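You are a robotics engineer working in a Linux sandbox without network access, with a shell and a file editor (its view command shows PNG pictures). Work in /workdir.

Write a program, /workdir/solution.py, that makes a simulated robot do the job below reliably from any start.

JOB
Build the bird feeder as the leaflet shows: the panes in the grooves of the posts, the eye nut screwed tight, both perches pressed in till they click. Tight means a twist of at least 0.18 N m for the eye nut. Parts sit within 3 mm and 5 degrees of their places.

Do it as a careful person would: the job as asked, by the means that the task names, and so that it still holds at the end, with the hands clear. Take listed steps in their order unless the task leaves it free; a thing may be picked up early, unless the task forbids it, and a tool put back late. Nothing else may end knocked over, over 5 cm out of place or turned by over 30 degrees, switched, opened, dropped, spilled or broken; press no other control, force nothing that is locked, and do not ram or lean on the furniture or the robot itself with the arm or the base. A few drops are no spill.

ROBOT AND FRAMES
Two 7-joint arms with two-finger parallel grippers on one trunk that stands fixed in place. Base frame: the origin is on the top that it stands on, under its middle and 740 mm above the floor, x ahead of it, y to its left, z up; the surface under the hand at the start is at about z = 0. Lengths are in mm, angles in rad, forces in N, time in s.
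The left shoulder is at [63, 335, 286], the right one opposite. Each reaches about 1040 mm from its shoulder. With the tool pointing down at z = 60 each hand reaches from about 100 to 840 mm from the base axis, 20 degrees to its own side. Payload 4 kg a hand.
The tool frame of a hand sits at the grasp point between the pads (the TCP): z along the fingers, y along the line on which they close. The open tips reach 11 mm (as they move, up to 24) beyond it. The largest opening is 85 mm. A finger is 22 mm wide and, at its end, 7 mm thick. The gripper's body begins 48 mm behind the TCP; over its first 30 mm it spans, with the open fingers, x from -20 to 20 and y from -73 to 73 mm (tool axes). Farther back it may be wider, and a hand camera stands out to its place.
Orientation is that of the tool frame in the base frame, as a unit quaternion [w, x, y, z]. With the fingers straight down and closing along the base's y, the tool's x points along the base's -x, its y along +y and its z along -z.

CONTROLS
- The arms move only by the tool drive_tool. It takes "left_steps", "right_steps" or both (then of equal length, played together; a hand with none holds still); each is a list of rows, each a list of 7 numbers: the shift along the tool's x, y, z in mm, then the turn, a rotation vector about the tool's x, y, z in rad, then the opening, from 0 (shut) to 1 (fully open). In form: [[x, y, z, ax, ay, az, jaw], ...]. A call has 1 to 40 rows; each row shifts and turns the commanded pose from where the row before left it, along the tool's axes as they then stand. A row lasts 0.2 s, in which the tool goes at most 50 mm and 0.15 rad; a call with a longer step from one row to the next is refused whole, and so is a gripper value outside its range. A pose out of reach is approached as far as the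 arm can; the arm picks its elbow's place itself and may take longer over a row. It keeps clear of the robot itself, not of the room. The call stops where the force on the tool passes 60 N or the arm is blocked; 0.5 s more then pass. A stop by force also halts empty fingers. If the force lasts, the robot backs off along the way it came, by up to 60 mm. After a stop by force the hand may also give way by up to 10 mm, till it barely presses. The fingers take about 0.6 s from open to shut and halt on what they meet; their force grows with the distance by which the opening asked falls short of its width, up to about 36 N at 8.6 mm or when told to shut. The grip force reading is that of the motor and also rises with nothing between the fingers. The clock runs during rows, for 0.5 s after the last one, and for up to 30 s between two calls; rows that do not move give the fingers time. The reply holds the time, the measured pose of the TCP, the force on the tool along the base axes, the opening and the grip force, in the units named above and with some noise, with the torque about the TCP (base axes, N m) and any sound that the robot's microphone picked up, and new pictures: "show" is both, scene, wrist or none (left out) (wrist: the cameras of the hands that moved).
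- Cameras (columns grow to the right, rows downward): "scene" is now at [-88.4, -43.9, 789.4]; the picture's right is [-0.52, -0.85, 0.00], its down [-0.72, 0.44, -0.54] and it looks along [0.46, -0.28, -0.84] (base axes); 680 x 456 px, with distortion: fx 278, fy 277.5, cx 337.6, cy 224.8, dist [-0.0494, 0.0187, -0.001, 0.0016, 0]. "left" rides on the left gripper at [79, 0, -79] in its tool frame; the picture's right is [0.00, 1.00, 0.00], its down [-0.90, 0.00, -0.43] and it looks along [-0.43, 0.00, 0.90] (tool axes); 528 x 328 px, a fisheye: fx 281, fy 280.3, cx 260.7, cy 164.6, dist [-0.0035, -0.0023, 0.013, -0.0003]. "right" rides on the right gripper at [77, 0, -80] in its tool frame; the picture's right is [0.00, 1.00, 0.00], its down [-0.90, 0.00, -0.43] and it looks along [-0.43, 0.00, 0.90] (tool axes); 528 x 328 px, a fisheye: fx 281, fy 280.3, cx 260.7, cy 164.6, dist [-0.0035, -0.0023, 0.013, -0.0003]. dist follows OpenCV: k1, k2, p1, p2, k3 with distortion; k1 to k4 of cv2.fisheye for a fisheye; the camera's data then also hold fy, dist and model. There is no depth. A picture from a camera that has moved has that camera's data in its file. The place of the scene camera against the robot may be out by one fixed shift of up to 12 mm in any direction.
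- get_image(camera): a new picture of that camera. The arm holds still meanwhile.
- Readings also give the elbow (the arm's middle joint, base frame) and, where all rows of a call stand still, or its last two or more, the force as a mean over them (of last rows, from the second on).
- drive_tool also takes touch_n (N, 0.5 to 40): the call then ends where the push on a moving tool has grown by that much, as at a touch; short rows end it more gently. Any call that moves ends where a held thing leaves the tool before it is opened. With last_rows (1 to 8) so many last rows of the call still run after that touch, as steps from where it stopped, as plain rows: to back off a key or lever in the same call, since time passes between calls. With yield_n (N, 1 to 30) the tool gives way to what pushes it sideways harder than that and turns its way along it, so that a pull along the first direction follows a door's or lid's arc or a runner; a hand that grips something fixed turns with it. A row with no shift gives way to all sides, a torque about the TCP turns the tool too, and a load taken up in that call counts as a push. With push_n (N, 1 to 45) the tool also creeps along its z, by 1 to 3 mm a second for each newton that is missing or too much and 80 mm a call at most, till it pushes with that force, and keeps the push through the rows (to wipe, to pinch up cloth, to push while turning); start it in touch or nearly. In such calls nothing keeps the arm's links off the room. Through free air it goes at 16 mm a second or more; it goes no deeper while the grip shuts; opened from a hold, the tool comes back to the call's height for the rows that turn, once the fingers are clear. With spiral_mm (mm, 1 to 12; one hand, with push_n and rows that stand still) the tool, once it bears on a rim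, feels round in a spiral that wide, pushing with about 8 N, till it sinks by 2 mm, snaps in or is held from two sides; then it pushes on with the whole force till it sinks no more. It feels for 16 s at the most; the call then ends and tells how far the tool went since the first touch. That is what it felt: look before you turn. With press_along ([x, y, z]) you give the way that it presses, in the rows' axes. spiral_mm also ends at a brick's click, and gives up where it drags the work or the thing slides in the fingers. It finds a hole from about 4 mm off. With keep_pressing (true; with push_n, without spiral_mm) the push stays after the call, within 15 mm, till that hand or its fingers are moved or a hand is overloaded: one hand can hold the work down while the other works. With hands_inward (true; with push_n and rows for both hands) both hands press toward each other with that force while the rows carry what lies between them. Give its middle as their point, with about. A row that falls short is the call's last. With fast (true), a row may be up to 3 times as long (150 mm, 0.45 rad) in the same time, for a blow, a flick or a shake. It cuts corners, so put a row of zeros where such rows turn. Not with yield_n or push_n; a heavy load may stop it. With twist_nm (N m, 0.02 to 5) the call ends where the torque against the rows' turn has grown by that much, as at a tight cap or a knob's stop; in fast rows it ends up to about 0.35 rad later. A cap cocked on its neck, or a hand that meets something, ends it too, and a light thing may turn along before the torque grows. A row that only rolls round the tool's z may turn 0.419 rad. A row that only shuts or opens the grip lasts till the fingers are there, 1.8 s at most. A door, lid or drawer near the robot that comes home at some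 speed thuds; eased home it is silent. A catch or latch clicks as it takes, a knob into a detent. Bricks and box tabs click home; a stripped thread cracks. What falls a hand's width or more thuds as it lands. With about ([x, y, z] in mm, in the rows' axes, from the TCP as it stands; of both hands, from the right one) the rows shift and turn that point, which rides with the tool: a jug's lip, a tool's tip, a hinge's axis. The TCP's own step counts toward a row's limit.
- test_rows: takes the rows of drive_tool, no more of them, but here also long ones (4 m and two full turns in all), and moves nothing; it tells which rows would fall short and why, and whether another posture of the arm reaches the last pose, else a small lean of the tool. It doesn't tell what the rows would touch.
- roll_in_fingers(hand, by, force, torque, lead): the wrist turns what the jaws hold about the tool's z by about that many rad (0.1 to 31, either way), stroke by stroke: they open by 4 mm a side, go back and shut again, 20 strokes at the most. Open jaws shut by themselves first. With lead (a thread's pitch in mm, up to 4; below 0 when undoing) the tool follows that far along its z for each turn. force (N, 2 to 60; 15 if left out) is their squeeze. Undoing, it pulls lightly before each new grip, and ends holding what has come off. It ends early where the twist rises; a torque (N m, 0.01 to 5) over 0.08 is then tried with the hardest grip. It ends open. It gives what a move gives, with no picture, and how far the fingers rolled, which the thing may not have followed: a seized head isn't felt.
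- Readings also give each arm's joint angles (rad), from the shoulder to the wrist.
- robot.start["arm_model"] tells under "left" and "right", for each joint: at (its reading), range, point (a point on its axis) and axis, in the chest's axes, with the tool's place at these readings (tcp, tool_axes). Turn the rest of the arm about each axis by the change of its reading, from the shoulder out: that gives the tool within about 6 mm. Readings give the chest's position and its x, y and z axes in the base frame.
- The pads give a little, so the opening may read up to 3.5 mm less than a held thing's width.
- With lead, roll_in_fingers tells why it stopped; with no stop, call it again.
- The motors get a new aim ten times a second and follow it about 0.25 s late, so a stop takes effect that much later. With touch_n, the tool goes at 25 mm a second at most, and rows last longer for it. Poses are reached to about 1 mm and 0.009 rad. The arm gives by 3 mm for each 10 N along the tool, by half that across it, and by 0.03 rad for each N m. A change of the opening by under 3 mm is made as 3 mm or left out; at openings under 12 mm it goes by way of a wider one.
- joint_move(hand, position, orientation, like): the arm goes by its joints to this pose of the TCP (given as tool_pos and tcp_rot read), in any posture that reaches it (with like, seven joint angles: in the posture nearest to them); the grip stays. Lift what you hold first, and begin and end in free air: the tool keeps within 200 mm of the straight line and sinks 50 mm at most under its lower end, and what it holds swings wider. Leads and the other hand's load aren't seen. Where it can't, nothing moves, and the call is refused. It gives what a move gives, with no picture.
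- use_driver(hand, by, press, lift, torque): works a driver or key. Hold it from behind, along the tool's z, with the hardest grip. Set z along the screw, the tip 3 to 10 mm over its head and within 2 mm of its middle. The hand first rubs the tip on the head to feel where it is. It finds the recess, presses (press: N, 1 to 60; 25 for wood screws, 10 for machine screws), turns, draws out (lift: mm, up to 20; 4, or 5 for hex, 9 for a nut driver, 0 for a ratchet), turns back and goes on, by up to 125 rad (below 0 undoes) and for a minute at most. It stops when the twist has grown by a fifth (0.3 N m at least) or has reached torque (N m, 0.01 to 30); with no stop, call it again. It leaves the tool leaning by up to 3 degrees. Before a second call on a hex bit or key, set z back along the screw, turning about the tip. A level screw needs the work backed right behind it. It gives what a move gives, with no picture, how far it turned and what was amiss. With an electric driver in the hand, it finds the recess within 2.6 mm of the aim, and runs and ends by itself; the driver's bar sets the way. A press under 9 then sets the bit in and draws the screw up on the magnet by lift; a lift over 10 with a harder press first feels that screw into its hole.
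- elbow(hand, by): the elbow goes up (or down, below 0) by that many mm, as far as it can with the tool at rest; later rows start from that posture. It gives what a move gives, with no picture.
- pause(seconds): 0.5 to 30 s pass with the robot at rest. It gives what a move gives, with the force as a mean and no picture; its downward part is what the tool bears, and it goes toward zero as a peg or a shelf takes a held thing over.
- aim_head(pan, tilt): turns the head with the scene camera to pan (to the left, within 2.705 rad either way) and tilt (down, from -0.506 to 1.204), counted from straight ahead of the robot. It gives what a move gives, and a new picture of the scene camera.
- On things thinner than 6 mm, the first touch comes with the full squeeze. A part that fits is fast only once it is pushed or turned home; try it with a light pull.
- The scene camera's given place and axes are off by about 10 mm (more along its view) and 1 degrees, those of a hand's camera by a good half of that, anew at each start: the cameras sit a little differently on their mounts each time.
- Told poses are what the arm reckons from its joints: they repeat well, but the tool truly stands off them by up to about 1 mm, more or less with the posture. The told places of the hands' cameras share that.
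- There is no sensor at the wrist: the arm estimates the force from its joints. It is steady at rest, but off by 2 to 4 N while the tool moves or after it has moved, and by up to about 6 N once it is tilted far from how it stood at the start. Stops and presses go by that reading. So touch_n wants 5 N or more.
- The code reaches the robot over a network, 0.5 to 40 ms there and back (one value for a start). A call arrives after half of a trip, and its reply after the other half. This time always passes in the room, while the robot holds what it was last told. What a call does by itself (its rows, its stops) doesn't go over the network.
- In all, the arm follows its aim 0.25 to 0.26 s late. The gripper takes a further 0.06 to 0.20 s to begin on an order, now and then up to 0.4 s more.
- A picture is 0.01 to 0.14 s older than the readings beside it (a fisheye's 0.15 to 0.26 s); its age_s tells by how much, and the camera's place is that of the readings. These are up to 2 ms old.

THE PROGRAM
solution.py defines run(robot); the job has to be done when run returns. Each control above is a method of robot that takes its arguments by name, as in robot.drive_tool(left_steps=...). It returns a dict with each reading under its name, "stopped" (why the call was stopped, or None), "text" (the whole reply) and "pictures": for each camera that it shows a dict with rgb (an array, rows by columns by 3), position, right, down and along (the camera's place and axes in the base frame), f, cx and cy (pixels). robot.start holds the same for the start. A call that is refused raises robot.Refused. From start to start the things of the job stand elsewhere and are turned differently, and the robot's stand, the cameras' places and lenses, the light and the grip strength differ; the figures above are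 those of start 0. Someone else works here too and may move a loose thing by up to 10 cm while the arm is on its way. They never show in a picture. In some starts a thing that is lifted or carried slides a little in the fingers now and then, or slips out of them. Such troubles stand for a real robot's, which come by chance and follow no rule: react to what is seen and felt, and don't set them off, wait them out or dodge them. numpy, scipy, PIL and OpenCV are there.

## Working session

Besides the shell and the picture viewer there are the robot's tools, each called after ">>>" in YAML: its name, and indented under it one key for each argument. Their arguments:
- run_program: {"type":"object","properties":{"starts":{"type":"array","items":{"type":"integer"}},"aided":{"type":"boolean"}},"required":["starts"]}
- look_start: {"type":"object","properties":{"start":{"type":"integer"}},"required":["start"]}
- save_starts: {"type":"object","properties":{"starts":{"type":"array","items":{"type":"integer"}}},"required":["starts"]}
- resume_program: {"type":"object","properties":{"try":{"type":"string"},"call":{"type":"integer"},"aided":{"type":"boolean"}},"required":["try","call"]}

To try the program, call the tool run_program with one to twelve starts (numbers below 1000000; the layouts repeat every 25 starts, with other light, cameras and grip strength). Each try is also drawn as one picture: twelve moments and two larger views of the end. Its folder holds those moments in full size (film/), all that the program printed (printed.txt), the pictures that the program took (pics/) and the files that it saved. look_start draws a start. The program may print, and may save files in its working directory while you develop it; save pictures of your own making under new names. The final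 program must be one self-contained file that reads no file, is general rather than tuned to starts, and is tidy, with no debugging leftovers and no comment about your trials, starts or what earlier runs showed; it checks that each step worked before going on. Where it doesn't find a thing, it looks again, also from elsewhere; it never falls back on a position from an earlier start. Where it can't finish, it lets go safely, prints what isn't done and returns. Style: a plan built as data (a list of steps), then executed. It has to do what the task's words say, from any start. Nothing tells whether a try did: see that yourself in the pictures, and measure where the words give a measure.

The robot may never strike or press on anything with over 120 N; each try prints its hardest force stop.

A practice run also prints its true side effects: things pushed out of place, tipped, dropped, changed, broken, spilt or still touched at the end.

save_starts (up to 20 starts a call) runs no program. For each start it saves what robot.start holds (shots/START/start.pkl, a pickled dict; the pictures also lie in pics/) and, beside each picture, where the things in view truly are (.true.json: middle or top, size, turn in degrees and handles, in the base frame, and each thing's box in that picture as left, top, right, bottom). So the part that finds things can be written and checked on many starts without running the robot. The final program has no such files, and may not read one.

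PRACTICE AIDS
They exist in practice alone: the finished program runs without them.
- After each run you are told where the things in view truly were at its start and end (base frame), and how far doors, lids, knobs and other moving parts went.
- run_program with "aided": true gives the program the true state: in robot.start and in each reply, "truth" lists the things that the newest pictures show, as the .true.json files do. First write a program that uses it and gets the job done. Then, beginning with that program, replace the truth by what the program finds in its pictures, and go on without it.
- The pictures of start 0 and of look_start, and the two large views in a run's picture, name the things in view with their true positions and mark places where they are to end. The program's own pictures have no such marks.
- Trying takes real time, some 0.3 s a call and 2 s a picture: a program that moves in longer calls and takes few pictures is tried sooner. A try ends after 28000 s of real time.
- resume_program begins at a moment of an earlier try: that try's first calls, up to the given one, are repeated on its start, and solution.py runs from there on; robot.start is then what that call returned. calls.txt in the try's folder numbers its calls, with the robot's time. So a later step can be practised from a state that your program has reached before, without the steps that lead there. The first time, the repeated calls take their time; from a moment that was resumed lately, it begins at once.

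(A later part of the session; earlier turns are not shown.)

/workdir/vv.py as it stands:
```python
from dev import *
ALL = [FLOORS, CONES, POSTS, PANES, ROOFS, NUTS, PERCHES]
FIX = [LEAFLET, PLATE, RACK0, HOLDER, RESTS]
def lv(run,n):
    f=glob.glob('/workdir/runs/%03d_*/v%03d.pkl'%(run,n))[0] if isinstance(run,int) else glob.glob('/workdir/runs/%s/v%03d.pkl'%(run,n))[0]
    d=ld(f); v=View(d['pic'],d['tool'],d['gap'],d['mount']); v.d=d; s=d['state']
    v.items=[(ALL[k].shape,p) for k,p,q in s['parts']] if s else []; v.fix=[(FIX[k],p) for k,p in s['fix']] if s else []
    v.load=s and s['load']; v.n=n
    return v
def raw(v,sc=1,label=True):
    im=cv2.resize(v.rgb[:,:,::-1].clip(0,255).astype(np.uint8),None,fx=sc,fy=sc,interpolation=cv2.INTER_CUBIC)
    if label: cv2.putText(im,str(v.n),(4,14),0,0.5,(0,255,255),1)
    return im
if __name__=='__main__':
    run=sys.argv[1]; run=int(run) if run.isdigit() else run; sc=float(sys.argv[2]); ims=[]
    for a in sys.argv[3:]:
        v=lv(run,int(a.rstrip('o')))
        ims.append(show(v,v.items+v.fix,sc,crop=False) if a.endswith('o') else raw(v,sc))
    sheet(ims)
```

>>> run_program:
  starts: [3,4,5,6,7,8,10,13,17,20,22,24]
  aided: true

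```text
start 3: the program ran to its end; ended at 93 s after 36 calls; force stops 0; side effects: none; picture: runs/012_start3/film.png
truly, at the start (base frame, mm): bird feeder floor middle [510.0, -196.0, 101.0], turned 95.0 degrees; seed cone middle [626.0, -39.0, 28.0], turned 82.0 degrees; grooved post middle [624.0, -606.0, 76.0], turned 87.0 degrees; feeder pane middle [430.0, -436.0, 58.0], turned 87.0 degrees; grooved post middle [627.0, -541.0, 76.0], turned 87.0 degrees; feeder pane middle [423.0, -560.0, 58.0], turned 87.0 degrees; grooved post middle [631.0, -476.0, 76.0], turned 177.0 degrees; feeder pane middle [530.0, -441.0, 58.0], turned 87.0 degrees; grooved post middle [634.0, -411.0, 76.0], turned -3.0 degrees; feeder pane middle [523.0, -565.0, 58.0], turned 87.0 degrees; feeder roof middle [480.0, 112.0, 42.0], turned 82.0 degrees; eye nut middle [491.0, -31.0, 27.0], turned 82.0 degrees; round perch middle [611.0, 99.0, 21.0], turned 82.0 degrees; round perch middle [660.0, 92.0, 21.0], turned 82.0 degrees; cream parts board middle [524.0, -503.0, 13.0], turned 87.0 degrees; leaflet middle [248.0, -297.0, 133.0], turned 89.0 degrees
truly, at the end (base frame, mm): bird feeder floor middle [510.0, -196.0, 101.0], turned 95.0 degrees; seed cone middle [626.0, -39.0, 28.0], turned 82.0 degrees; grooved post middle [624.0, -606.0, 76.0], turned 87.0 degrees; feeder pane middle [430.0, -436.0, 58.0], turned 87.0 degrees; grooved post middle [627.0, -541.0, 76.0], turned 87.0 degrees; feeder pane middle [423.0, -560.0, 58.0], turned 87.0 degrees; grooved post middle [631.0, -476.0, 76.0], turned 177.0 degrees; feeder pane middle [530.0, -441.0, 58.0], turned 87.0 degrees; grooved post middle [634.0, -411.0, 76.0], turned -3.0 degrees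; feeder pane middle [523.0, -565.0, 58.0], turned 87.0 degrees; feeder roof middle [480.0, 112.0, 42.0], turned 82.0 degrees; eye nut middle [491.0, -31.0, 27.0], turned 82.0 degrees; round perch middle [611.0, 99.0, 21.0], turned 82.0 degrees; round perch middle [660.0, 92.0, 21.0], turned 82.0 degrees; cream parts board middle [524.0, -503.0, 13.0], turned 87.0 degrees; cream parts board middle [534.0, 64.0, 11.0], turned 82.0 degrees
(525, -220, 0) 300 0.69 0.7 None [ 480. -172.  258.]
(525, -220, 0) 180 0.42 0.9 None [ 589. -205.  258.]
(525, -220, 0) 60 0.69 1.0 None [ 506. -283.  258.]
(535, 65, 0) 300 0.7 2.3 None [473.  88. 258.]
(535, 65, 0) 180 0.97 1.0 None [585. 107. 258.]
(535, 65, 0) 60 0.7 1.7 None [546.   0. 258.]
(525, -500, 0) 60 0.69 0.9 None [ 475. -542.  258.]
(525, -500, 0) 180 0.48 0.4 None [ 587. -523.  258.]
(525, -500, 0) 300 0.69 0.9 None [ 514. -435.  258.]
watch 0.9275888391662798 1.1691527598640379 None [1.581, 0.387, 0.799, 2.255, 0.663, -0.269, 2.272] [393.97453715 -79.97453715 211.12576325]
watch 0.9071420908478339 0.5574035971716271 None [1.189, 0.347, 0.562, 2.248, -2.145, 0.41, -0.881] [415.88483483 -61.58961445 211.12576325]
93.0

start 4: the program ran to its end; ended at 93 s after 36 calls; force stops 0; side effects: none; picture: runs/012_start4/film.png
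truly, at the start (base frame, mm): bird feeder floor middle [505.0, -218.0, 101.0], turned 105.0 degrees; seed cone middle [634.0, -11.0, 28.0], turned 86.0 degrees; grooved post middle [626.0, -597.0, 76.0], turned 89.0 degrees; feeder pane middle [426.0, -434.0, 58.0], turned 89.0 degrees; grooved post middle [627.0, -532.0, 76.0], turned 89.0 degrees; feeder pane middle [424.0, -558.0, 58.0], turned 89.0 degrees; grooved post middle [628.0, -467.0, 76.0], turned 179.0 degrees; feeder pane middle [526.0, -436.0, 58.0], turned 89.0 degrees; grooved post middle [630.0, -402.0, 76.0], turned -1.0 degrees; feeder pane middle [524.0, -560.0, 58.0], turned 89.0 degrees; feeder roof middle [478.0, 129.0, 42.0], turned 86.0 degrees; eye nut middle [499.0, -13.0, 27.0], turned 86.0 degrees; round perch middle [609.0, 126.0, 21.0], turned 86.0 degrees; round perch middle [658.0, 123.0, 21.0], turned 86.0 degrees; cream parts board middle [523.0, -498.0, 13.0], turned 89.0 degrees; teal t-shirt middle [264.0, -746.0, 44.0], its own corners (two of the hem, then the upper outer ends) [[257.0, -748.0, 33.0], [251.0, -743.0, 7.0], [325.0, -756.0, 6.0], [181.0, -777.0, 6.0]], the middle of its top edge [262.0, -804.0, 7.0], 15% lying open
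truly, at the end (base frame, mm): bird feeder floor middle [505.0, -218.0, 101.0], turned 105.0 degrees; seed cone middle [634.0, -11.0, 28.0], turned 86.0 degrees; grooved post middle [626.0, -597.0, 76.0], turned 89.0 degrees; feeder pane middle [426.0, -434.0, 58.0], turned 89.0 degrees; grooved post middle [627.0, -532.0, 76.0], turned 89.0 degrees; feeder pane middle [424.0, -558.0, 58.0], turned 89.0 degrees; grooved post middle [628.0, -467.0, 76.0], turned 179.0 degrees; feeder pane middle [526.0, -436.0, 58.0], turned 89.0 degrees; grooved post middle [630.0, -402.0, 76.0], turned -1.0 degrees; feeder pane middle [524.0, -560.0, 58.0], turned 89.0 degrees; feeder roof middle [478.0, 129.0, 42.0], turned 86.0 degrees; eye nut middle [499.0, -13.0, 27.0], turned 86.0 degrees; round perch middle [609.0, 126.0, 21.0], turned 86.0 degrees; round perch middle [658.0, 123.0, 21.0], turned 86.0 degrees; cream parts board middle [523.0, -498.0, 13.0], turned 89.0 degrees; leaflet middle [245.0, -246.0, 133.0], turned 91.0 degrees
(525, -220, 0) 300 0.69 0.8 None [ 480. -172.  258.]
(525, -220, 0) 180 0.42 0.6 None [ 589. -205.  258.]
(525, -220, 0) 60 0.69 1.1 None [ 506. -283.  258.]
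(535, 65, 0) 300 0.7 0.5 None [473.  88. 258.]
(535, 65, 0) 180 0.97 0.4 None [585. 107. 258.]
(535, 65, 0) 60 0.7 1.0 None [546.   0. 258.]
(525, -500, 0) 60 0.69 1.3 None [ 475. -542.  258.]
(525, -500, 0) 180 0.48 1.1 None [ 587. -523.  258.]
(525, -500, 0) 300 0.69 1.2 None [ 514. -435.  258.]
watch 0.9263178894957023 2.079430832443848 None [1.63, 0.424, 0.812, 2.206, 0.712, -0.239, 2.175] [ 388.97453715 -101.97453715  211.12576325]
watch 0.962371502032006 0.627161264738511 None [1.414, 0.415, 0.806, 2.22, -2.054, 0.485, -1.047] [410.88483483 -83.58961445 211.12576325]
92.9

start 5: the program ran to its end; ended at 93 s after 36 calls; force stops 0; side effects: none; picture: runs/012_start5/film.png
truly, at the start (base frame, mm): bird feeder floor middle [533.0, -203.0, 101.0], turned 92.0 degrees; seed cone middle [638.0, -42.0, 28.0], turned 88.0 degrees; grooved post middle [620.0, -599.0, 76.0], turned 89.0 degrees; feeder pane middle [420.0, -435.0, 58.0], turned 89.0 degrees; grooved post middle [621.0, -534.0, 76.0], turned 89.0 degrees; feeder pane middle [418.0, -559.0, 58.0], turned 89.0 degrees; grooved post middle [622.0, -469.0, 76.0], turned 179.0 degrees; feeder pane middle [520.0, -437.0, 58.0], turned 89.0 degrees; grooved post middle [623.0, -404.0, 76.0], turned -1.0 degrees; feeder pane middle [518.0, -561.0, 58.0], turned 89.0 degrees; feeder roof middle [477.0, 93.0, 42.0], turned 88.0 degrees; eye nut middle [503.0, -48.0, 27.0], turned 88.0 degrees; round perch middle [608.0, 94.0, 21.0], turned 88.0 degrees; round perch middle [658.0, 93.0, 21.0], turned 88.0 degrees; cream parts board middle [517.0, -499.0, 13.0], turned 89.0 degrees; cream parts board middle [536.0, 51.0, 11.0], turned 88.0 degrees
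truly, at the end (base frame, mm): bird feeder floor middle [533.0, -203.0, 101.0], turned 92.0 degrees; seed cone middle [638.0, -42.0, 28.0], turned 88.0 degrees; grooved post middle [620.0, -599.0, 76.0], turned 89.0 degrees; feeder pane middle [420.0, -435.0, 58.0], turned 89.0 degrees; grooved post middle [621.0, -534.0, 76.0], turned 89.0 degrees; feeder pane middle [418.0, -559.0, 58.0], turned 89.0 degrees; grooved post middle [622.0, -469.0, 76.0], turned 179.0 degrees; feeder pane middle [520.0, -437.0, 58.0], turned 89.0 degrees; grooved post middle [623.0, -404.0, 76.0], turned -1.0 degrees; feeder pane middle [518.0, -561.0, 58.0], turned 89.0 degrees; feeder roof middle [477.0, 93.0, 42.0], turned 88.0 degrees; eye nut middle [503.0, -48.0, 27.0], turned 88.0 degrees; round perch middle [608.0, 94.0, 21.0], turned 88.0 degrees; round perch middle [658.0, 93.0, 21.0], turned 88.0 degrees; cream parts board middle [517.0, -499.0, 13.0], turned 89.0 degrees; cream parts board middle [536.0, 51.0, 11.0], turned 88.0 degrees
(525, -220, 0) 300 0.69 1.1 None [ 480. -172.  258.]
(525, -220, 0) 180 0.42 0.4 None [ 589. -205.  258.]
(525, -220, 0) 60 0.69 1.5 None [ 506. -283.  258.]
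(535, 65, 0) 300 0.7 1.8 None [473.  88. 258.]
(535, 65, 0) 180 0.97 1.1 None [585. 107. 258.]
(535, 65, 0) 60 0.7 0.6 None [546.   0. 258.]
(525, -500, 0) 60 0.69 1.9 None [ 475. -542.  258.]
(525, -500, 0) 180 0.48 0.8 None [ 587. -523.  258.]
(525, -500, 0) 300 0.69 1.7 None [ 514. -435.  258.]
watch 0.987214500582429 2.91092208336174 None [1.375, 0.386, 0.586, 2.199, 0.524, -0.232, 2.461] [416.97453715 -86.97453715 211.12576325]
watch 0.923895251086707 0.8945156254599145 None [1.178, 0.396, 0.616, 2.18, -1.99, 0.463, -1.026] [438.88483483 -68.58961445 211.12576325]
92.8

start 6: the program ran to its end; ended at 93 s after 36 calls; force stops 0; side effects: none; picture: runs/012_start6/film.png
truly, at the start (base frame, mm): bird feeder floor middle [517.0, -220.0, 101.0], turned 97.0 degrees; seed cone middle [637.0, -17.0, 28.0], turned 88.0 degrees; grooved post middle [619.0, -569.0, 76.0], turned 88.0 degrees; feeder pane middle [422.0, -401.0, 58.0], turned 88.0 degrees; grooved post middle [621.0, -504.0, 76.0], turned 88.0 degrees; feeder pane middle [418.0, -525.0, 58.0], turned 88.0 degrees; grooved post middle [624.0, -439.0, 76.0], turned 178.0 degrees; feeder pane middle [522.0, -405.0, 58.0], turned 88.0 degrees; grooved post middle [627.0, -374.0, 76.0], turned -2.0 degrees; feeder pane middle [517.0, -529.0, 58.0], turned 88.0 degrees; feeder roof middle [477.0, 119.0, 42.0], turned 88.0 degrees; eye nut middle [502.0, -22.0, 27.0], turned 88.0 degrees; round perch middle [607.0, 119.0, 21.0], turned 88.0 degrees; round perch middle [657.0, 118.0, 21.0], turned 88.0 degrees; cream parts board middle [518.0, -467.0, 13.0], turned 88.0 degrees; leaflet middle [249.0, -236.0, 133.0], turned 90.0 degrees
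truly, at the end (base frame, mm): bird feeder floor middle [517.0, -220.0, 101.0], turned 97.0 degrees; seed cone middle [637.0, -17.0, 28.0], turned 88.0 degrees; grooved post middle [619.0, -569.0, 76.0], turned 88.0 degrees; feeder pane middle [422.0, -401.0, 58.0], turned 88.0 degrees; grooved post middle [621.0, -504.0, 76.0], turned 88.0 degrees; feeder pane middle [418.0, -525.0, 58.0], turned 88.0 degrees; grooved post middle [624.0, -439.0, 76.0], turned 178.0 degrees; feeder pane middle [522.0, -405.0, 58.0], turned 88.0 degrees; grooved post middle [627.0, -374.0, 76.0], turned -2.0 degrees; feeder pane middle [517.0, -529.0, 58.0], turned 88.0 degrees; feeder roof middle [477.0, 119.0, 42.0], turned 88.0 degrees; eye nut middle [502.0, -22.0, 27.0], turned 88.0 degrees; round perch middle [607.0, 119.0, 21.0], turned 88.0 degrees; round perch middle [657.0, 118.0, 21.0], turned 88.0 degrees; cream parts board middle [518.0, -467.0, 13.0], turned 88.0 degrees; leaflet middle [249.0, -236.0, 133.0], turned 90.0 degrees
(525, -220, 0) 300 0.69 0.6 None [ 480. -172.  258.]
(525, -220, 0) 180 0.42 0.6 None [ 589. -205.  258.]
(525, -220, 0) 60 0.69 0.4 None [ 506. -283.  258.]
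(535, 65, 0) 300 0.7 1.8 None [473.  88. 258.]
(535, 65, 0) 180 0.97 0.5 None [585. 107. 258.]
(535, 65, 0) 60 0.7 0.4 None [546.   0. 258.]
(525, -500, 0) 60 0.69 0.5 None [ 475. -542.  258.]
(525, -500, 0) 180 0.48 0.4 None [ 587. -523.  258.]
(525, -500, 0) 300 0.69 0.6 None [ 514. -435.  258.]
watch 0.9585950544886345 0.9416357324783297 None [1.564, 0.424, 0.761, 2.182, 0.724, -0.23, 2.176] [ 400.97453715 -103.97453715  211.12576325]
watch 0.9698550443628288 0.5065960951937378 None [1.335, 0.417, 0.735, 2.183, -2.012, 0.466, -1.072] [422.88483483 -85.58961445 211.12576325]
92.9

start 7: the program ran to its end; ended at 92 s after 36 calls; force stops 0; side effects: none; picture: runs/012_start7/film.png
truly, at the start (base frame, mm): bird feeder floor middle [549.0, -228.0, 101.0], turned 95.0 degrees; seed cone middle [636.0, -3.0, 28.0], turned 87.0 degrees; grooved post middle [635.0, -613.0, 76.0], turned 90.0 degrees; feeder pane middle [432.0, -453.0, 58.0], turned 90.0 degrees; grooved post middle [635.0, -548.0, 76.0], turned 90.0 degrees; feeder pane middle [432.0, -577.0, 58.0], turned 90.0 degrees; grooved post middle [635.0, -482.0, 76.0], turned 180.0 degrees; feeder pane middle [532.0, -453.0, 58.0], turned 90.0 degrees; grooved post middle [635.0, -418.0, 76.0], turned 0.0 degrees; feeder pane middle [532.0, -577.0, 58.0], turned 90.0 degrees; feeder roof middle [478.0, 135.0, 42.0], turned 87.0 degrees; eye nut middle [501.0, -7.0, 27.0], turned 87.0 degrees; round perch middle [609.0, 134.0, 21.0], turned 87.0 degrees; round perch middle [659.0, 131.0, 21.0], turned 87.0 degrees; cream parts board middle [530.0, -515.0, 13.0], turned 90.0 degrees; teal t-shirt middle [264.0, -745.0, 44.0], its own corners (two of the hem, then the upper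 outer ends) [[257.0, -748.0, 33.0], [251.0, -743.0, 7.0], [325.0, -756.0, 6.0], [181.0, -777.0, 6.0]], the middle of its top edge [262.0, -804.0, 7.0], 15% lying open
truly, at the end (base frame, mm): bird feeder floor middle [549.0, -228.0, 101.0], turned 95.0 degrees; seed cone middle [636.0, -3.0, 28.0], turned 87.0 degrees; grooved post middle [635.0, -613.0, 76.0], turned 90.0 degrees; feeder pane middle [432.0, -453.0, 58.0], turned 90.0 degrees; grooved post middle [635.0, -548.0, 76.0], turned 90.0 degrees; feeder pane middle [432.0, -577.0, 58.0], turned 90.0 degrees; grooved post middle [635.0, -482.0, 76.0], turned 180.0 degrees; feeder pane middle [532.0, -453.0, 58.0], turned 90.0 degrees; grooved post middle [635.0, -418.0, 76.0], turned 0.0 degrees; feeder pane middle [532.0, -577.0, 58.0], turned 90.0 degrees; feeder roof middle [478.0, 135.0, 42.0], turned 87.0 degrees; eye nut middle [501.0, -7.0, 27.0], turned 87.0 degrees; round perch middle [609.0, 134.0, 21.0], turned 87.0 degrees; round perch middle [659.0, 131.0, 21.0], turned 87.0 degrees; cream parts board middle [530.0, -515.0, 13.0], turned 90.0 degrees; leaflet middle [248.0, -219.0, 133.0], turned 91.0 degrees
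(525, -220, 0) 300 0.69 0.6 None [ 480. -172.  258.]
(525, -220, 0) 180 0.42 0.2 None [ 589. -205.  258.]
(525, -220, 0) 60 0.69 0.6 None [ 506. -283.  258.]
(535, 65, 0) 300 0.7 2.7 None [473.  88. 258.]
(535, 65, 0) 180 0.97 0.4 None [585. 107. 258.]
(535, 65, 0) 60 0.7 0.6 None [546.   0. 258.]
(525, -500, 0) 60 0.69 2.4 None [ 475. -542.  258.]
(525, -500, 0) 180 0.48 1.2 None [ 587. -523.  258.]
(525, -500, 0) 300 0.69 0.8 None [ 514. -435.  258.]
watch 1.0454952853603756 4.240284963880205 None [1.225, 0.415, 0.4, 2.105, 0.375, -0.171, 2.615] [ 432.97453715 -111.97453715  211.12576325]
watch 0.9886850125470361 1.1121173778126967 None [1.309, 0.485, 0.78, 2.094, -1.895, 0.52, -1.197] [454.88483483 -93.58961445 211.12576325]
91.9

start 8: the program ran to its end; ended at 92 s after 36 calls; force stops 0; side effects: none; picture: runs/012_start8/film.png
truly, at the start (base frame, mm): bird feeder floor middle [511.0, -252.0, 101.0], turned 86.0 degrees; seed cone middle [632.0, -42.0, 28.0], turned 84.0 degrees; grooved post middle [618.0, -589.0, 76.0], turned 90.0 degrees; feeder pane middle [416.0, -429.0, 58.0], turned 90.0 degrees; grooved post middle [618.0, -524.0, 76.0], turned 90.0 degrees; feeder pane middle [416.0, -553.0, 58.0], turned 90.0 degrees; grooved post middle [618.0, -459.0, 76.0], turned 180.0 degrees; feeder pane middle [516.0, -429.0, 58.0], turned 90.0 degrees; grooved post middle [618.0, -394.0, 76.0], turned 0.0 degrees; feeder pane middle [516.0, -553.0, 58.0], turned 90.0 degrees; feeder roof middle [482.0, 104.0, 42.0], turned 84.0 degrees; eye nut middle [497.0, -38.0, 27.0], turned 84.0 degrees; round perch middle [612.0, 96.0, 21.0], turned 84.0 degrees; round perch middle [662.0, 90.0, 21.0], turned 84.0 degrees; cream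 parts board middle [537.0, 58.0, 11.0], turned 84.0 degrees; teal t-shirt middle [264.0, -746.0, 44.0], its own corners (two of the hem, then the upper outer ends) [[257.0, -748.0, 33.0], [251.0, -743.0, 7.0], [325.0, -756.0, 6.0], [181.0, -777.0, 6.0]], the middle of its top edge [262.0, -804.0, 7.0], 15% lying open
truly, at the end (base frame, mm): bird feeder floor middle [511.0, -252.0, 101.0], turned 86.0 degrees; seed cone middle [632.0, -42.0, 28.0], turned 84.0 degrees; grooved post middle [618.0, -589.0, 76.0], turned 90.0 degrees; feeder pane middle [416.0, -429.0, 58.0], turned 90.0 degrees; grooved post middle [618.0, -524.0, 76.0], turned 90.0 degrees; feeder pane middle [416.0, -553.0, 58.0], turned 90.0 degrees; grooved post middle [618.0, -459.0, 76.0], turned 180.0 degrees; feeder pane middle [516.0, -429.0, 58.0], turned 90.0 degrees; grooved post middle [618.0, -394.0, 76.0], turned 0.0 degrees; feeder pane middle [516.0, -553.0, 58.0], turned 90.0 degrees; feeder roof middle [482.0, 104.0, 42.0], turned 84.0 degrees; eye nut middle [497.0, -38.0, 27.0], turned 84.0 degrees; round perch middle [612.0, 96.0, 21.0], turned 84.0 degrees; round perch middle [662.0, 90.0, 21.0], turned 84.0 degrees; leaflet middle [245.0, -221.0, 133.0], turned 89.0 degrees; cream parts board middle [513.0, -491.0, 13.0], turned 90.0 degrees
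(525, -220, 0) 300 0.69 1.2 None [ 480. -172.  258.]
(525, -220, 0) 180 0.42 0.7 None [ 589. -205.  258.]
(525, -220, 0) 60 0.69 0.7 None [ 506. -283.  258.]
(535, 65, 0) 300 0.7 2.7 None [473.  88. 258.]
(535, 65, 0) 180 0.97 0.5 None [585. 107. 258.]
(535, 65, 0) 60 0.7 1.2 None [546.   0. 258.]
(525, -500, 0) 60 0.69 2.0 None [ 475. -542.  258.]
(525, -500, 0) 180 0.48 0.7 None [ 587. -523.  258.]
(525, -500, 0) 300 0.69 0.5 None [ 514. -435.  258.]
watch 0.9511696369868664 3.6451125184926267 None [1.525, 0.452, 0.646, 2.105, 0.564, -0.154, 2.293] [ 394.97453715 -135.97453715  211.12576325]
watch 1.0494407463198008 0.9412205963855075 None [1.581, 0.543, 1.011, 2.136, -1.95, 0.571, -1.278] [ 416.88483483 -117.58961445  211.12576325]
92.4

start 10: the program ran to its end; ended at 92 s after 36 calls; force stops 0; side effects: none; picture: runs/012_start10/film.png
truly, at the start (base frame, mm): bird feeder floor middle [538.0, -210.0, 101.0], turned 104.0 degrees; seed cone middle [635.0, -25.0, 28.0], turned 89.0 degrees; grooved post middle [627.0, -590.0, 76.0], turned 92.0 degrees; feeder pane middle [418.0, -439.0, 58.0], turned 92.0 degrees; grooved post middle [624.0, -525.0, 76.0], turned 92.0 degrees; feeder pane middle [423.0, -563.0, 58.0], turned 92.0 degrees; grooved post middle [622.0, -460.0, 76.0], turned -178.0 degrees; feeder pane middle [518.0, -435.0, 58.0], turned 92.0 degrees; grooved post middle [619.0, -395.0, 76.0], turned 2.0 degrees; feeder pane middle [523.0, -559.0, 58.0], turned 92.0 degrees; feeder roof middle [472.0, 107.0, 42.0], turned 89.0 degrees; eye nut middle [500.0, -33.0, 27.0], turned 89.0 degrees; round perch middle [603.0, 110.0, 21.0], turned 89.0 degrees; round perch middle [653.0, 110.0, 21.0], turned 89.0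 degrees; leaflet middle [250.0, -220.0, 133.0], turned 90.0 degrees; cream parts board middle [518.0, -497.0, 13.0], turned 92.0 degrees
truly, at the end (base frame, mm): bird feeder floor middle [538.0, -210.0, 101.0], turned 104.0 degrees; seed cone middle [635.0, -25.0, 28.0], turned 89.0 degrees; grooved post middle [627.0, -590.0, 76.0], turned 92.0 degrees; feeder pane middle [418.0, -439.0, 58.0], turned 92.0 degrees; grooved post middle [624.0, -525.0, 76.0], turned 92.0 degrees; feeder pane middle [423.0, -563.0, 58.0], turned 92.0 degrees; grooved post middle [622.0, -460.0, 76.0], turned -178.0 degrees; feeder pane middle [518.0, -435.0, 58.0], turned 92.0 degrees; grooved post middle [619.0, -395.0, 76.0], turned 2.0 degrees; feeder pane middle [523.0, -559.0, 58.0], turned 92.0 degrees; feeder roof middle [472.0, 107.0, 42.0], turned 89.0 degrees; eye nut middle [500.0, -33.0, 27.0], turned 89.0 degrees; round perch middle [603.0, 110.0, 21.0], turned 89.0 degrees; round perch middle [653.0, 110.0, 21.0], turned 89.0 degrees; cream parts board middle [518.0, -497.0, 13.0], turned 92.0 degrees; cream parts board middle [532.0, 66.0, 11.0], turned 89.0 degrees
(525, -220, 0) 300 0.69 0.6 None [ 480. -172.  258.]
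(525, -220, 0) 180 0.42 1.0 None [ 589. -205.  258.]
(525, -220, 0) 60 0.69 0.9 None [ 506. -283.  258.]
(535, 65, 0) 300 0.7 0.8 None [473.  88. 258.]
(535, 65, 0) 180 0.97 1.2 None [585. 107. 258.]
(535, 65, 0) 60 0.7 1.4 None [546.   0. 258.]
(525, -500, 0) 60 0.69 2.9 None [ 475. -542.  258.]
(525, -500, 0) 180 0.48 0.6 None [ 587. -523.  258.]
(525, -500, 0) 300 0.69 0.3 None [ 514. -435.  258.]
watch 1.004799824375515 1.3160680946694627 None [1.23, 0.375, 0.403, 2.159, 0.253, -0.182, 2.74] [421.97453715 -93.97453715 211.12576325]
watch 0.9420042215828359 0.6813001515486822 None [1.244, 0.428, 0.7, 2.157, -1.963, 0.492, -1.075] [443.88483483 -75.58961445 211.12576325]
92.2

start 13: the program ran to its end; ended at 93 s after 36 calls; force stops 0; side effects: none; picture: runs/012_start13/film.png
truly, at the start (base frame, mm): bird feeder floor middle [526.0, -216.0, 101.0], turned 75.0 degrees; seed cone middle [640.0, -28.0, 28.0], turned 91.0 degrees; grooved post middle [635.0, -613.0, 76.0], turned 90.0 degrees; feeder pane middle [432.0, -453.0, 58.0], turned 90.0 degrees; grooved post middle [635.0, -548.0, 76.0], turned 90.0 degrees; feeder pane middle [432.0, -577.0, 58.0], turned 90.0 degrees; grooved post middle [635.0, -483.0, 76.0], turned 180.0 degrees; feeder pane middle [532.0, -453.0, 58.0], turned 90.0 degrees; grooved post middle [635.0, -418.0, 76.0], turned 0.0 degrees; feeder pane middle [532.0, -577.0, 58.0], turned 90.0 degrees; feeder roof middle [472.0, 98.0, 42.0], turned 91.0 degrees; eye nut middle [505.0, -41.0, 27.0], turned 91.0 degrees; round perch middle [602.0, 106.0, 21.0], turned 91.0 degrees; round perch middle [652.0, 107.0, 21.0], turned 91.0 degrees; cream parts board middle [530.0, -515.0, 13.0], turned 90.0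 degrees; teal t-shirt middle [264.0, -746.0, 44.0], its own corners (two of the hem, then the upper outer ends) [[257.0, -748.0, 33.0], [251.0, -743.0, 7.0], [325.0, -756.0, 6.0], [181.0, -777.0, 6.0]], the middle of its top edge [262.0, -804.0, 7.0], 15% lying open
truly, at the end (base frame, mm): bird feeder floor middle [526.0, -216.0, 101.0], turned 75.0 degrees; seed cone middle [640.0, -28.0, 28.0], turned 91.0 degrees; grooved post middle [635.0, -613.0, 76.0], turned 90.0 degrees; feeder pane middle [432.0, -453.0, 58.0], turned 90.0 degrees; grooved post middle [635.0, -548.0, 76.0], turned 90.0 degrees; feeder pane middle [432.0, -577.0, 58.0], turned 90.0 degrees; grooved post middle [635.0, -483.0, 76.0], turned 180.0 degrees; feeder pane middle [532.0, -453.0, 58.0], turned 90.0 degrees; grooved post middle [635.0, -418.0, 76.0], turned 0.0 degrees; feeder pane middle [532.0, -577.0, 58.0], turned 90.0 degrees; feeder roof middle [472.0, 98.0, 42.0], turned 91.0 degrees; eye nut middle [505.0, -41.0, 27.0], turned 91.0 degrees; round perch middle [602.0, 106.0, 21.0], turned 91.0 degrees; round perch middle [652.0, 107.0, 21.0], turned 91.0 degrees; cream parts board middle [530.0, -515.0, 13.0], turned 90.0 degrees; cream parts board middle [533.0, 59.0, 11.0], turned 91.0 degrees
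(525, -220, 0) 300 0.69 0.8 None [ 480. -172.  258.]
(525, -220, 0) 180 0.42 0.3 None [ 589. -205.  258.]
(525, -220, 0) 60 0.69 0.7 None [ 506. -283.  258.]
(535, 65, 0) 300 0.7 0.5 None [473.  88. 258.]
(535, 65, 0) 180 0.97 0.8 None [585. 107. 258.]
(535, 65, 0) 60 0.7 0.8 None [546.   0. 258.]
(525, -500, 0) 60 0.69 2.6 None [ 475. -542.  258.]
(525, -500, 0) 180 0.48 1.3 None [ 587. -523.  258.]
(525, -500, 0) 300 0.69 0.2 None [ 514. -435.  258.]
watch 0.979501889590219 1.5811384183099906 None [1.372, 0.384, 0.539, 2.176, 0.414, -0.199, 2.541] [409.97453715 -99.97453715 211.12576325]
watch 0.9597279489624305 0.9624562223520778 None [1.367, 0.445, 0.812, 2.173, -1.963, 0.51, -1.127] [431.88483483 -81.58961445 211.12576325]
92.7

start 17: the program ran to its end; ended at 92 s after 36 calls; force stops 0; side effects: none; picture: runs/012_start17/film.png
truly, at the start (base frame, mm): bird feeder floor middle [528.0, -230.0, 101.0], turned 100.0 degrees; seed cone middle [624.0, -35.0, 28.0], turned 80.0 degrees; grooved post middle [620.0, -610.0, 76.0], turned 90.0 degrees; feeder pane middle [418.0, -450.0, 58.0], turned 90.0 degrees; grooved post middle [620.0, -545.0, 76.0], turned 90.0 degrees; feeder pane middle [418.0, -574.0, 58.0], turned 90.0 degrees; grooved post middle [621.0, -480.0, 76.0], turned 180.0 degrees; feeder pane middle [518.0, -451.0, 58.0], turned 90.0 degrees; grooved post middle [621.0, -415.0, 76.0], turned 0.0 degrees; feeder pane middle [518.0, -575.0, 58.0], turned 90.0 degrees; feeder roof middle [485.0, 123.0, 42.0], turned 80.0 degrees; eye nut middle [489.0, -21.0, 27.0], turned 80.0 degrees; round perch middle [614.0, 104.0, 21.0], turned 80.0 degrees; round perch middle [664.0, 95.0, 21.0], turned 80.0 degrees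; cream parts board middle [537.0, 72.0, 11.0], turned 80.0 degrees; cream parts board middle [516.0, -513.0, 13.0], turned 90.0 degrees
truly, at the end (base frame, mm): bird feeder floor middle [528.0, -230.0, 101.0], turned 100.0 degrees; seed cone middle [624.0, -35.0, 28.0], turned 80.0 degrees; grooved post middle [620.0, -610.0, 76.0], turned 90.0 degrees; feeder pane middle [418.0, -450.0, 58.0], turned 90.0 degrees; grooved post middle [620.0, -545.0, 76.0], turned 90.0 degrees; feeder pane middle [418.0, -574.0, 58.0], turned 90.0 degrees; grooved post middle [621.0, -480.0, 76.0], turned 180.0 degrees; feeder pane middle [518.0, -451.0, 58.0], turned 90.0 degrees; grooved post middle [621.0, -415.0, 76.0], turned 0.0 degrees; feeder pane middle [518.0, -575.0, 58.0], turned 90.0 degrees; feeder roof middle [485.0, 123.0, 42.0], turned 80.0 degrees; eye nut middle [489.0, -21.0, 27.0], turned 80.0 degrees; round perch middle [614.0, 104.0, 21.0], turned 80.0 degrees; round perch middle [664.0, 95.0, 21.0], turned 80.0 degrees; leaflet middle [244.0, -229.0, 133.0], turned 92.0 degrees; cream parts board middle [516.0, -513.0, 13.0], turned 90.0 degrees
(525, -220, 0) 300 0.69 0.9 None [ 480. -172.  258.]
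(525, -220, 0) 180 0.42 0.8 None [ 589. -205.  258.]
(525, -220, 0) 60 0.69 0.7 None [ 506. -283.  258.]
(535, 65, 0) 300 0.7 0.5 None [473.  88. 258.]
(535, 65, 0) 180 0.97 0.7 None [585. 107. 258.]
(535, 65, 0) 60 0.7 1.0 None [546.   0. 258.]
(525, -500, 0) 60 0.69 2.8 None [ 475. -542.  258.]
(525, -500, 0) 180 0.48 0.5 None [ 587. -523.  258.]
(525, -500, 0) 300 0.69 1.1 None [ 514. -435.  258.]
watch 0.9920649573959306 1.0230481736387829 None [1.415, 0.417, 0.583, 2.136, 0.524, -0.19, 2.407] [ 411.97453715 -113.97453715  211.12576325]
watch 0.9970395530877191 0.9689255557344607 None [1.414, 0.482, 0.859, 2.143, -1.953, 0.531, -1.171] [433.88483483 -95.58961445 211.12576325]
91.8

start 20: the program ran to its end; ended at 93 s after 36 calls; force stops 0; side effects: none; picture: runs/012_start20/film.png
truly, at the start (base frame, mm): bird feeder floor middle [508.0, -267.0, 101.0], turned 100.0 degrees; seed cone middle [636.0, -22.0, 28.0], turned 87.0 degrees; grooved post middle [635.0, -613.0, 76.0], turned 90.0 degrees; feeder pane middle [432.0, -453.0, 58.0], turned 90.0 degrees; grooved post middle [635.0, -548.0, 76.0], turned 90.0 degrees; feeder pane middle [432.0, -577.0, 58.0], turned 90.0 degrees; grooved post middle [635.0, -483.0, 76.0], turned 180.0 degrees; feeder pane middle [532.0, -453.0, 58.0], turned 90.0 degrees; grooved post middle [635.0, -418.0, 76.0], turned 0.0 degrees; feeder pane middle [532.0, -577.0, 58.0], turned 90.0 degrees; feeder roof middle [479.0, 117.0, 42.0], turned 87.0 degrees; eye nut middle [501.0, -24.0, 27.0], turned 87.0 degrees; round perch middle [610.0, 114.0, 21.0], turned 87.0 degrees; round perch middle [660.0, 111.0, 21.0], turned 87.0 degrees; leaflet middle [242.0, -227.0, 133.0], turned 88.0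 degrees; cream parts board middle [530.0, -515.0, 13.0], turned 90.0 degrees
truly, at the end (base frame, mm): bird feeder floor middle [508.0, -267.0, 101.0], turned 100.0 degrees; seed cone middle [636.0, -22.0, 28.0], turned 87.0 degrees; grooved post middle [635.0, -613.0, 76.0], turned 90.0 degrees; feeder pane middle [432.0, -453.0, 58.0], turned 90.0 degrees; grooved post middle [635.0, -548.0, 76.0], turned 90.0 degrees; feeder pane middle [432.0, -577.0, 58.0], turned 90.0 degrees; grooved post middle [635.0, -483.0, 76.0], turned 180.0 degrees; feeder pane middle [532.0, -453.0, 58.0], turned 90.0 degrees; grooved post middle [635.0, -418.0, 76.0], turned 0.0 degrees; feeder pane middle [532.0, -577.0, 58.0], turned 90.0 degrees; feeder roof middle [479.0, 117.0, 42.0], turned 87.0 degrees; eye nut middle [501.0, -24.0, 27.0], turned 87.0 degrees; round perch middle [610.0, 114.0, 21.0], turned 87.0 degrees; round perch middle [660.0, 111.0, 21.0], turned 87.0 degrees; leaflet middle [242.0, -227.0, 133.0], turned 88.0 degrees; cream parts board middle [530.0, -515.0, 13.0], turned 90.0 degrees
(525, -220, 0) 300 0.69 0.5 None [ 480. -172.  258.]
(525, -220, 0) 180 0.42 0.7 None [ 589. -205.  258.]
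(525, -220, 0) 60 0.69 1.3 None [ 506. -283.  258.]
(535, 65, 0) 300 0.7 1.2 None [473.  88. 258.]
(535, 65, 0) 180 0.97 0.5 None [585. 107. 258.]
(535, 65, 0) 60 0.7 0.6 None [546.   0. 258.]
(525, -500, 0) 60 0.69 2.2 None [ 475. -542.  258.]
(525, -500, 0) 180 0.48 0.8 None [ 587. -523.  258.]
(525, -500, 0) 300 0.69 0.8 None [ 514. -435.  258.]
watch 0.9424716973287923 0.408347556861177 None [1.599, 0.482, 0.712, 2.073, 0.703, -0.15, 2.11] [ 391.97453715 -150.97453715  211.12576325]
watch 1.0844048771127195 0.7389479064450941 None [1.611, 0.569, 1.021, 2.101, -1.922, 0.564, -1.339] [ 413.88483483 -132.58961445  211.12576325]
92.6

start 22: the program ran to its end; ended at 93 s after 36 calls; force stops 0; side effects: none; picture: runs/012_start22/film.png
truly, at the start (base frame, mm): bird feeder floor middle [525.0, -189.0, 101.0], turned 84.0 degrees; seed cone middle [638.0, -3.0, 28.0], turned 91.0 degrees; grooved post middle [627.0, -609.0, 76.0], turned 89.0 degrees; feeder pane middle [428.0, -445.0, 58.0], turned 89.0 degrees; grooved post middle [628.0, -544.0, 76.0], turned 89.0 degrees; feeder pane middle [425.0, -569.0, 58.0], turned 89.0 degrees; grooved post middle [630.0, -479.0, 76.0], turned 179.0 degrees; feeder pane middle [528.0, -447.0, 58.0], turned 89.0 degrees; grooved post middle [631.0, -414.0, 76.0], turned -1.0 degrees; feeder pane middle [525.0, -571.0, 58.0], turned 89.0 degrees; feeder roof middle [471.0, 124.0, 42.0], turned 91.0 degrees; eye nut middle [503.0, -15.0, 27.0], turned 91.0 degrees; round perch middle [602.0, 131.0, 21.0], turned 91.0 degrees; round perch middle [652.0, 132.0, 21.0], turned 91.0 degrees; cream parts board middle [531.0, 85.0, 11.0], turned 91.0 degrees; cream parts board middle [524.0,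 -509.0, 13.0], turned 89.0 degrees
truly, at the end (base frame, mm): bird feeder floor middle [525.0, -189.0, 101.0], turned 84.0 degrees; seed cone middle [638.0, -3.0, 28.0], turned 91.0 degrees; grooved post middle [627.0, -609.0, 76.0], turned 89.0 degrees; feeder pane middle [428.0, -445.0, 58.0], turned 89.0 degrees; grooved post middle [628.0, -544.0, 76.0], turned 89.0 degrees; feeder pane middle [425.0, -569.0, 58.0], turned 89.0 degrees; grooved post middle [630.0, -479.0, 76.0], turned 179.0 degrees; feeder pane middle [528.0, -447.0, 58.0], turned 89.0 degrees; grooved post middle [631.0, -414.0, 76.0], turned -1.0 degrees; feeder pane middle [525.0, -571.0, 58.0], turned 89.0 degrees; feeder roof middle [471.0, 124.0, 42.0], turned 91.0 degrees; eye nut middle [503.0, -15.0, 27.0], turned 91.0 degrees; round perch middle [602.0, 131.0, 21.0], turned 91.0 degrees; round perch middle [652.0, 132.0, 21.0], turned 91.0 degrees; cream parts board middle [524.0, -509.0, 13.0], turned 89.0 degrees; cream parts board middle [531.0, 85.0, 11.0], turned 91.0 degrees
(525, -220, 0) 300 0.69 0.9 None [ 480. -172.  258.]
(525, -220, 0) 180 0.42 0.6 None [ 589. -205.  258.]
(525, -220, 0) 60 0.69 0.9 None [ 506. -283.  258.]
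(535, 65, 0) 300 0.7 0.8 None [473.  88. 258.]
(535, 65, 0) 180 0.97 0.7 None [585. 107. 258.]
(535, 65, 0) 60 0.7 0.2 None [546.   0. 258.]
(525, -500, 0) 60 0.69 3.6 None [ 475. -542.  258.]
(525, -500, 0) 180 0.48 0.9 None [ 587. -523.  258.]
(525, -500, 0) 300 0.69 1.0 None [ 514. -435.  258.]
watch 0.9569692278794762 2.8659357175296254 None [1.285, 0.342, 0.476, 2.243, 0.326, -0.229, 2.686] [408.97453715 -72.97453715 211.12576325]
watch 0.8873078706697041 0.8742883651001828 None [1.166, 0.367, 0.602, 2.222, -2.025, 0.452, -0.963] [430.88483483 -54.58961445 211.12576325]
93.2

start 24: the program ran to its end; ended at 94 s after 36 calls; force stops 0; side effects: none; picture: runs/012_start24/film.png
truly, at the start (base frame, mm): bird feeder floor middle [524.0, -211.0, 101.0], turned 70.0 degrees; seed cone middle [633.0, -17.0, 28.0], turned 87.0 degrees; grooved post middle [631.0, -604.0, 76.0], turned 91.0 degrees; feeder pane middle [426.0, -447.0, 58.0], turned 91.0 degrees; grooved post middle [630.0, -539.0, 76.0], turned 91.0 degrees; feeder pane middle [428.0, -571.0, 58.0], turned 91.0 degrees; grooved post middle [630.0, -474.0, 76.0], turned -179.0 degrees; feeder pane middle [526.0, -446.0, 58.0], turned 91.0 degrees; grooved post middle [629.0, -409.0, 76.0], turned 1.0 degrees; feeder pane middle [528.0, -570.0, 58.0], turned 91.0 degrees; feeder roof middle [476.0, 122.0, 42.0], turned 87.0 degrees; eye nut middle [498.0, -19.0, 27.0], turned 87.0 degrees; round perch middle [607.0, 120.0, 21.0], turned 87.0 degrees; round perch middle [656.0, 117.0, 21.0], turned 87.0 degrees; cream parts board middle [525.0, -508.0, 13.0], turned 91.0 degrees; teal t-shirt middle [264.0, -746.0, 44.0], its own corners (two of the hem, then the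 upper outer ends) [[257.0, -748.0, 33.0], [251.0, -743.0, 7.0], [325.0, -756.0, 6.0], [181.0, -777.0, 6.0]], the middle of its top edge [262.0, -804.0, 7.0], 15% lying open
truly, at the end (base frame, mm): bird feeder floor middle [524.0, -211.0, 101.0], turned 70.0 degrees; seed cone middle [633.0, -17.0, 28.0], turned 87.0 degrees; grooved post middle [631.0, -604.0, 76.0], turned 91.0 degrees; feeder pane middle [426.0, -447.0, 58.0], turned 91.0 degrees; grooved post middle [630.0, -539.0, 76.0], turned 91.0 degrees; feeder pane middle [428.0, -571.0, 58.0], turned 91.0 degrees; grooved post middle [630.0, -474.0, 76.0], turned -179.0 degrees; feeder pane middle [526.0, -446.0, 58.0], turned 91.0 degrees; grooved post middle [629.0, -409.0, 76.0], turned 1.0 degrees; feeder pane middle [528.0, -570.0, 58.0], turned 91.0 degrees; feeder roof middle [476.0, 122.0, 42.0], turned 87.0 degrees; eye nut middle [498.0, -19.0, 27.0], turned 87.0 degrees; round perch middle [607.0, 120.0, 21.0], turned 87.0 degrees; round perch middle [656.0, 117.0, 21.0], turned 87.0 degrees; leaflet middle [250.0, -220.0, 133.0], turned 93.0 degrees; cream parts board middle [525.0, -508.0, 13.0], turned 91.0 degrees
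(525, -220, 0) 300 0.69 0.9 None [ 480. -172.  258.]
(525, -220, 0) 180 0.42 0.7 None [ 589. -205.  258.]
(525, -220, 0) 60 0.69 0.8 None [ 506. -283.  258.]
(535, 65, 0) 300 0.7 0.6 None [473.  88. 258.]
(535, 65, 0) 180 0.97 0.9 None [585. 107. 258.]
(535, 65, 0) 60 0.7 0.8 None [546.   0. 258.]
(525, -500, 0) 60 0.69 1.4 None [ 475. -542.  258.]
(525, -500, 0) 180 0.48 0.8 None [ 587. -523.  258.]
(525, -500, 0) 300 0.69 1.0 None [ 514. -435.  258.]
watch 0.9713890677657409 0.7294352083573423 None [1.309, 0.368, 0.463, 2.185, 0.269, -0.187, 2.702] [407.97453715 -94.97453715 211.12576325]
watch 0.9464748159206373 0.5470966934172055 None [1.335, 0.424, 0.775, 2.194, -2.004, 0.499, -1.07] [429.88483483 -76.58961445 211.12576325]
93.6
```

```bash
cd /workdir
python3 vv.py 012_start8 1 0 1 2 3 8 9 10 11 12 13 14 15
```

```text
(no output)
```

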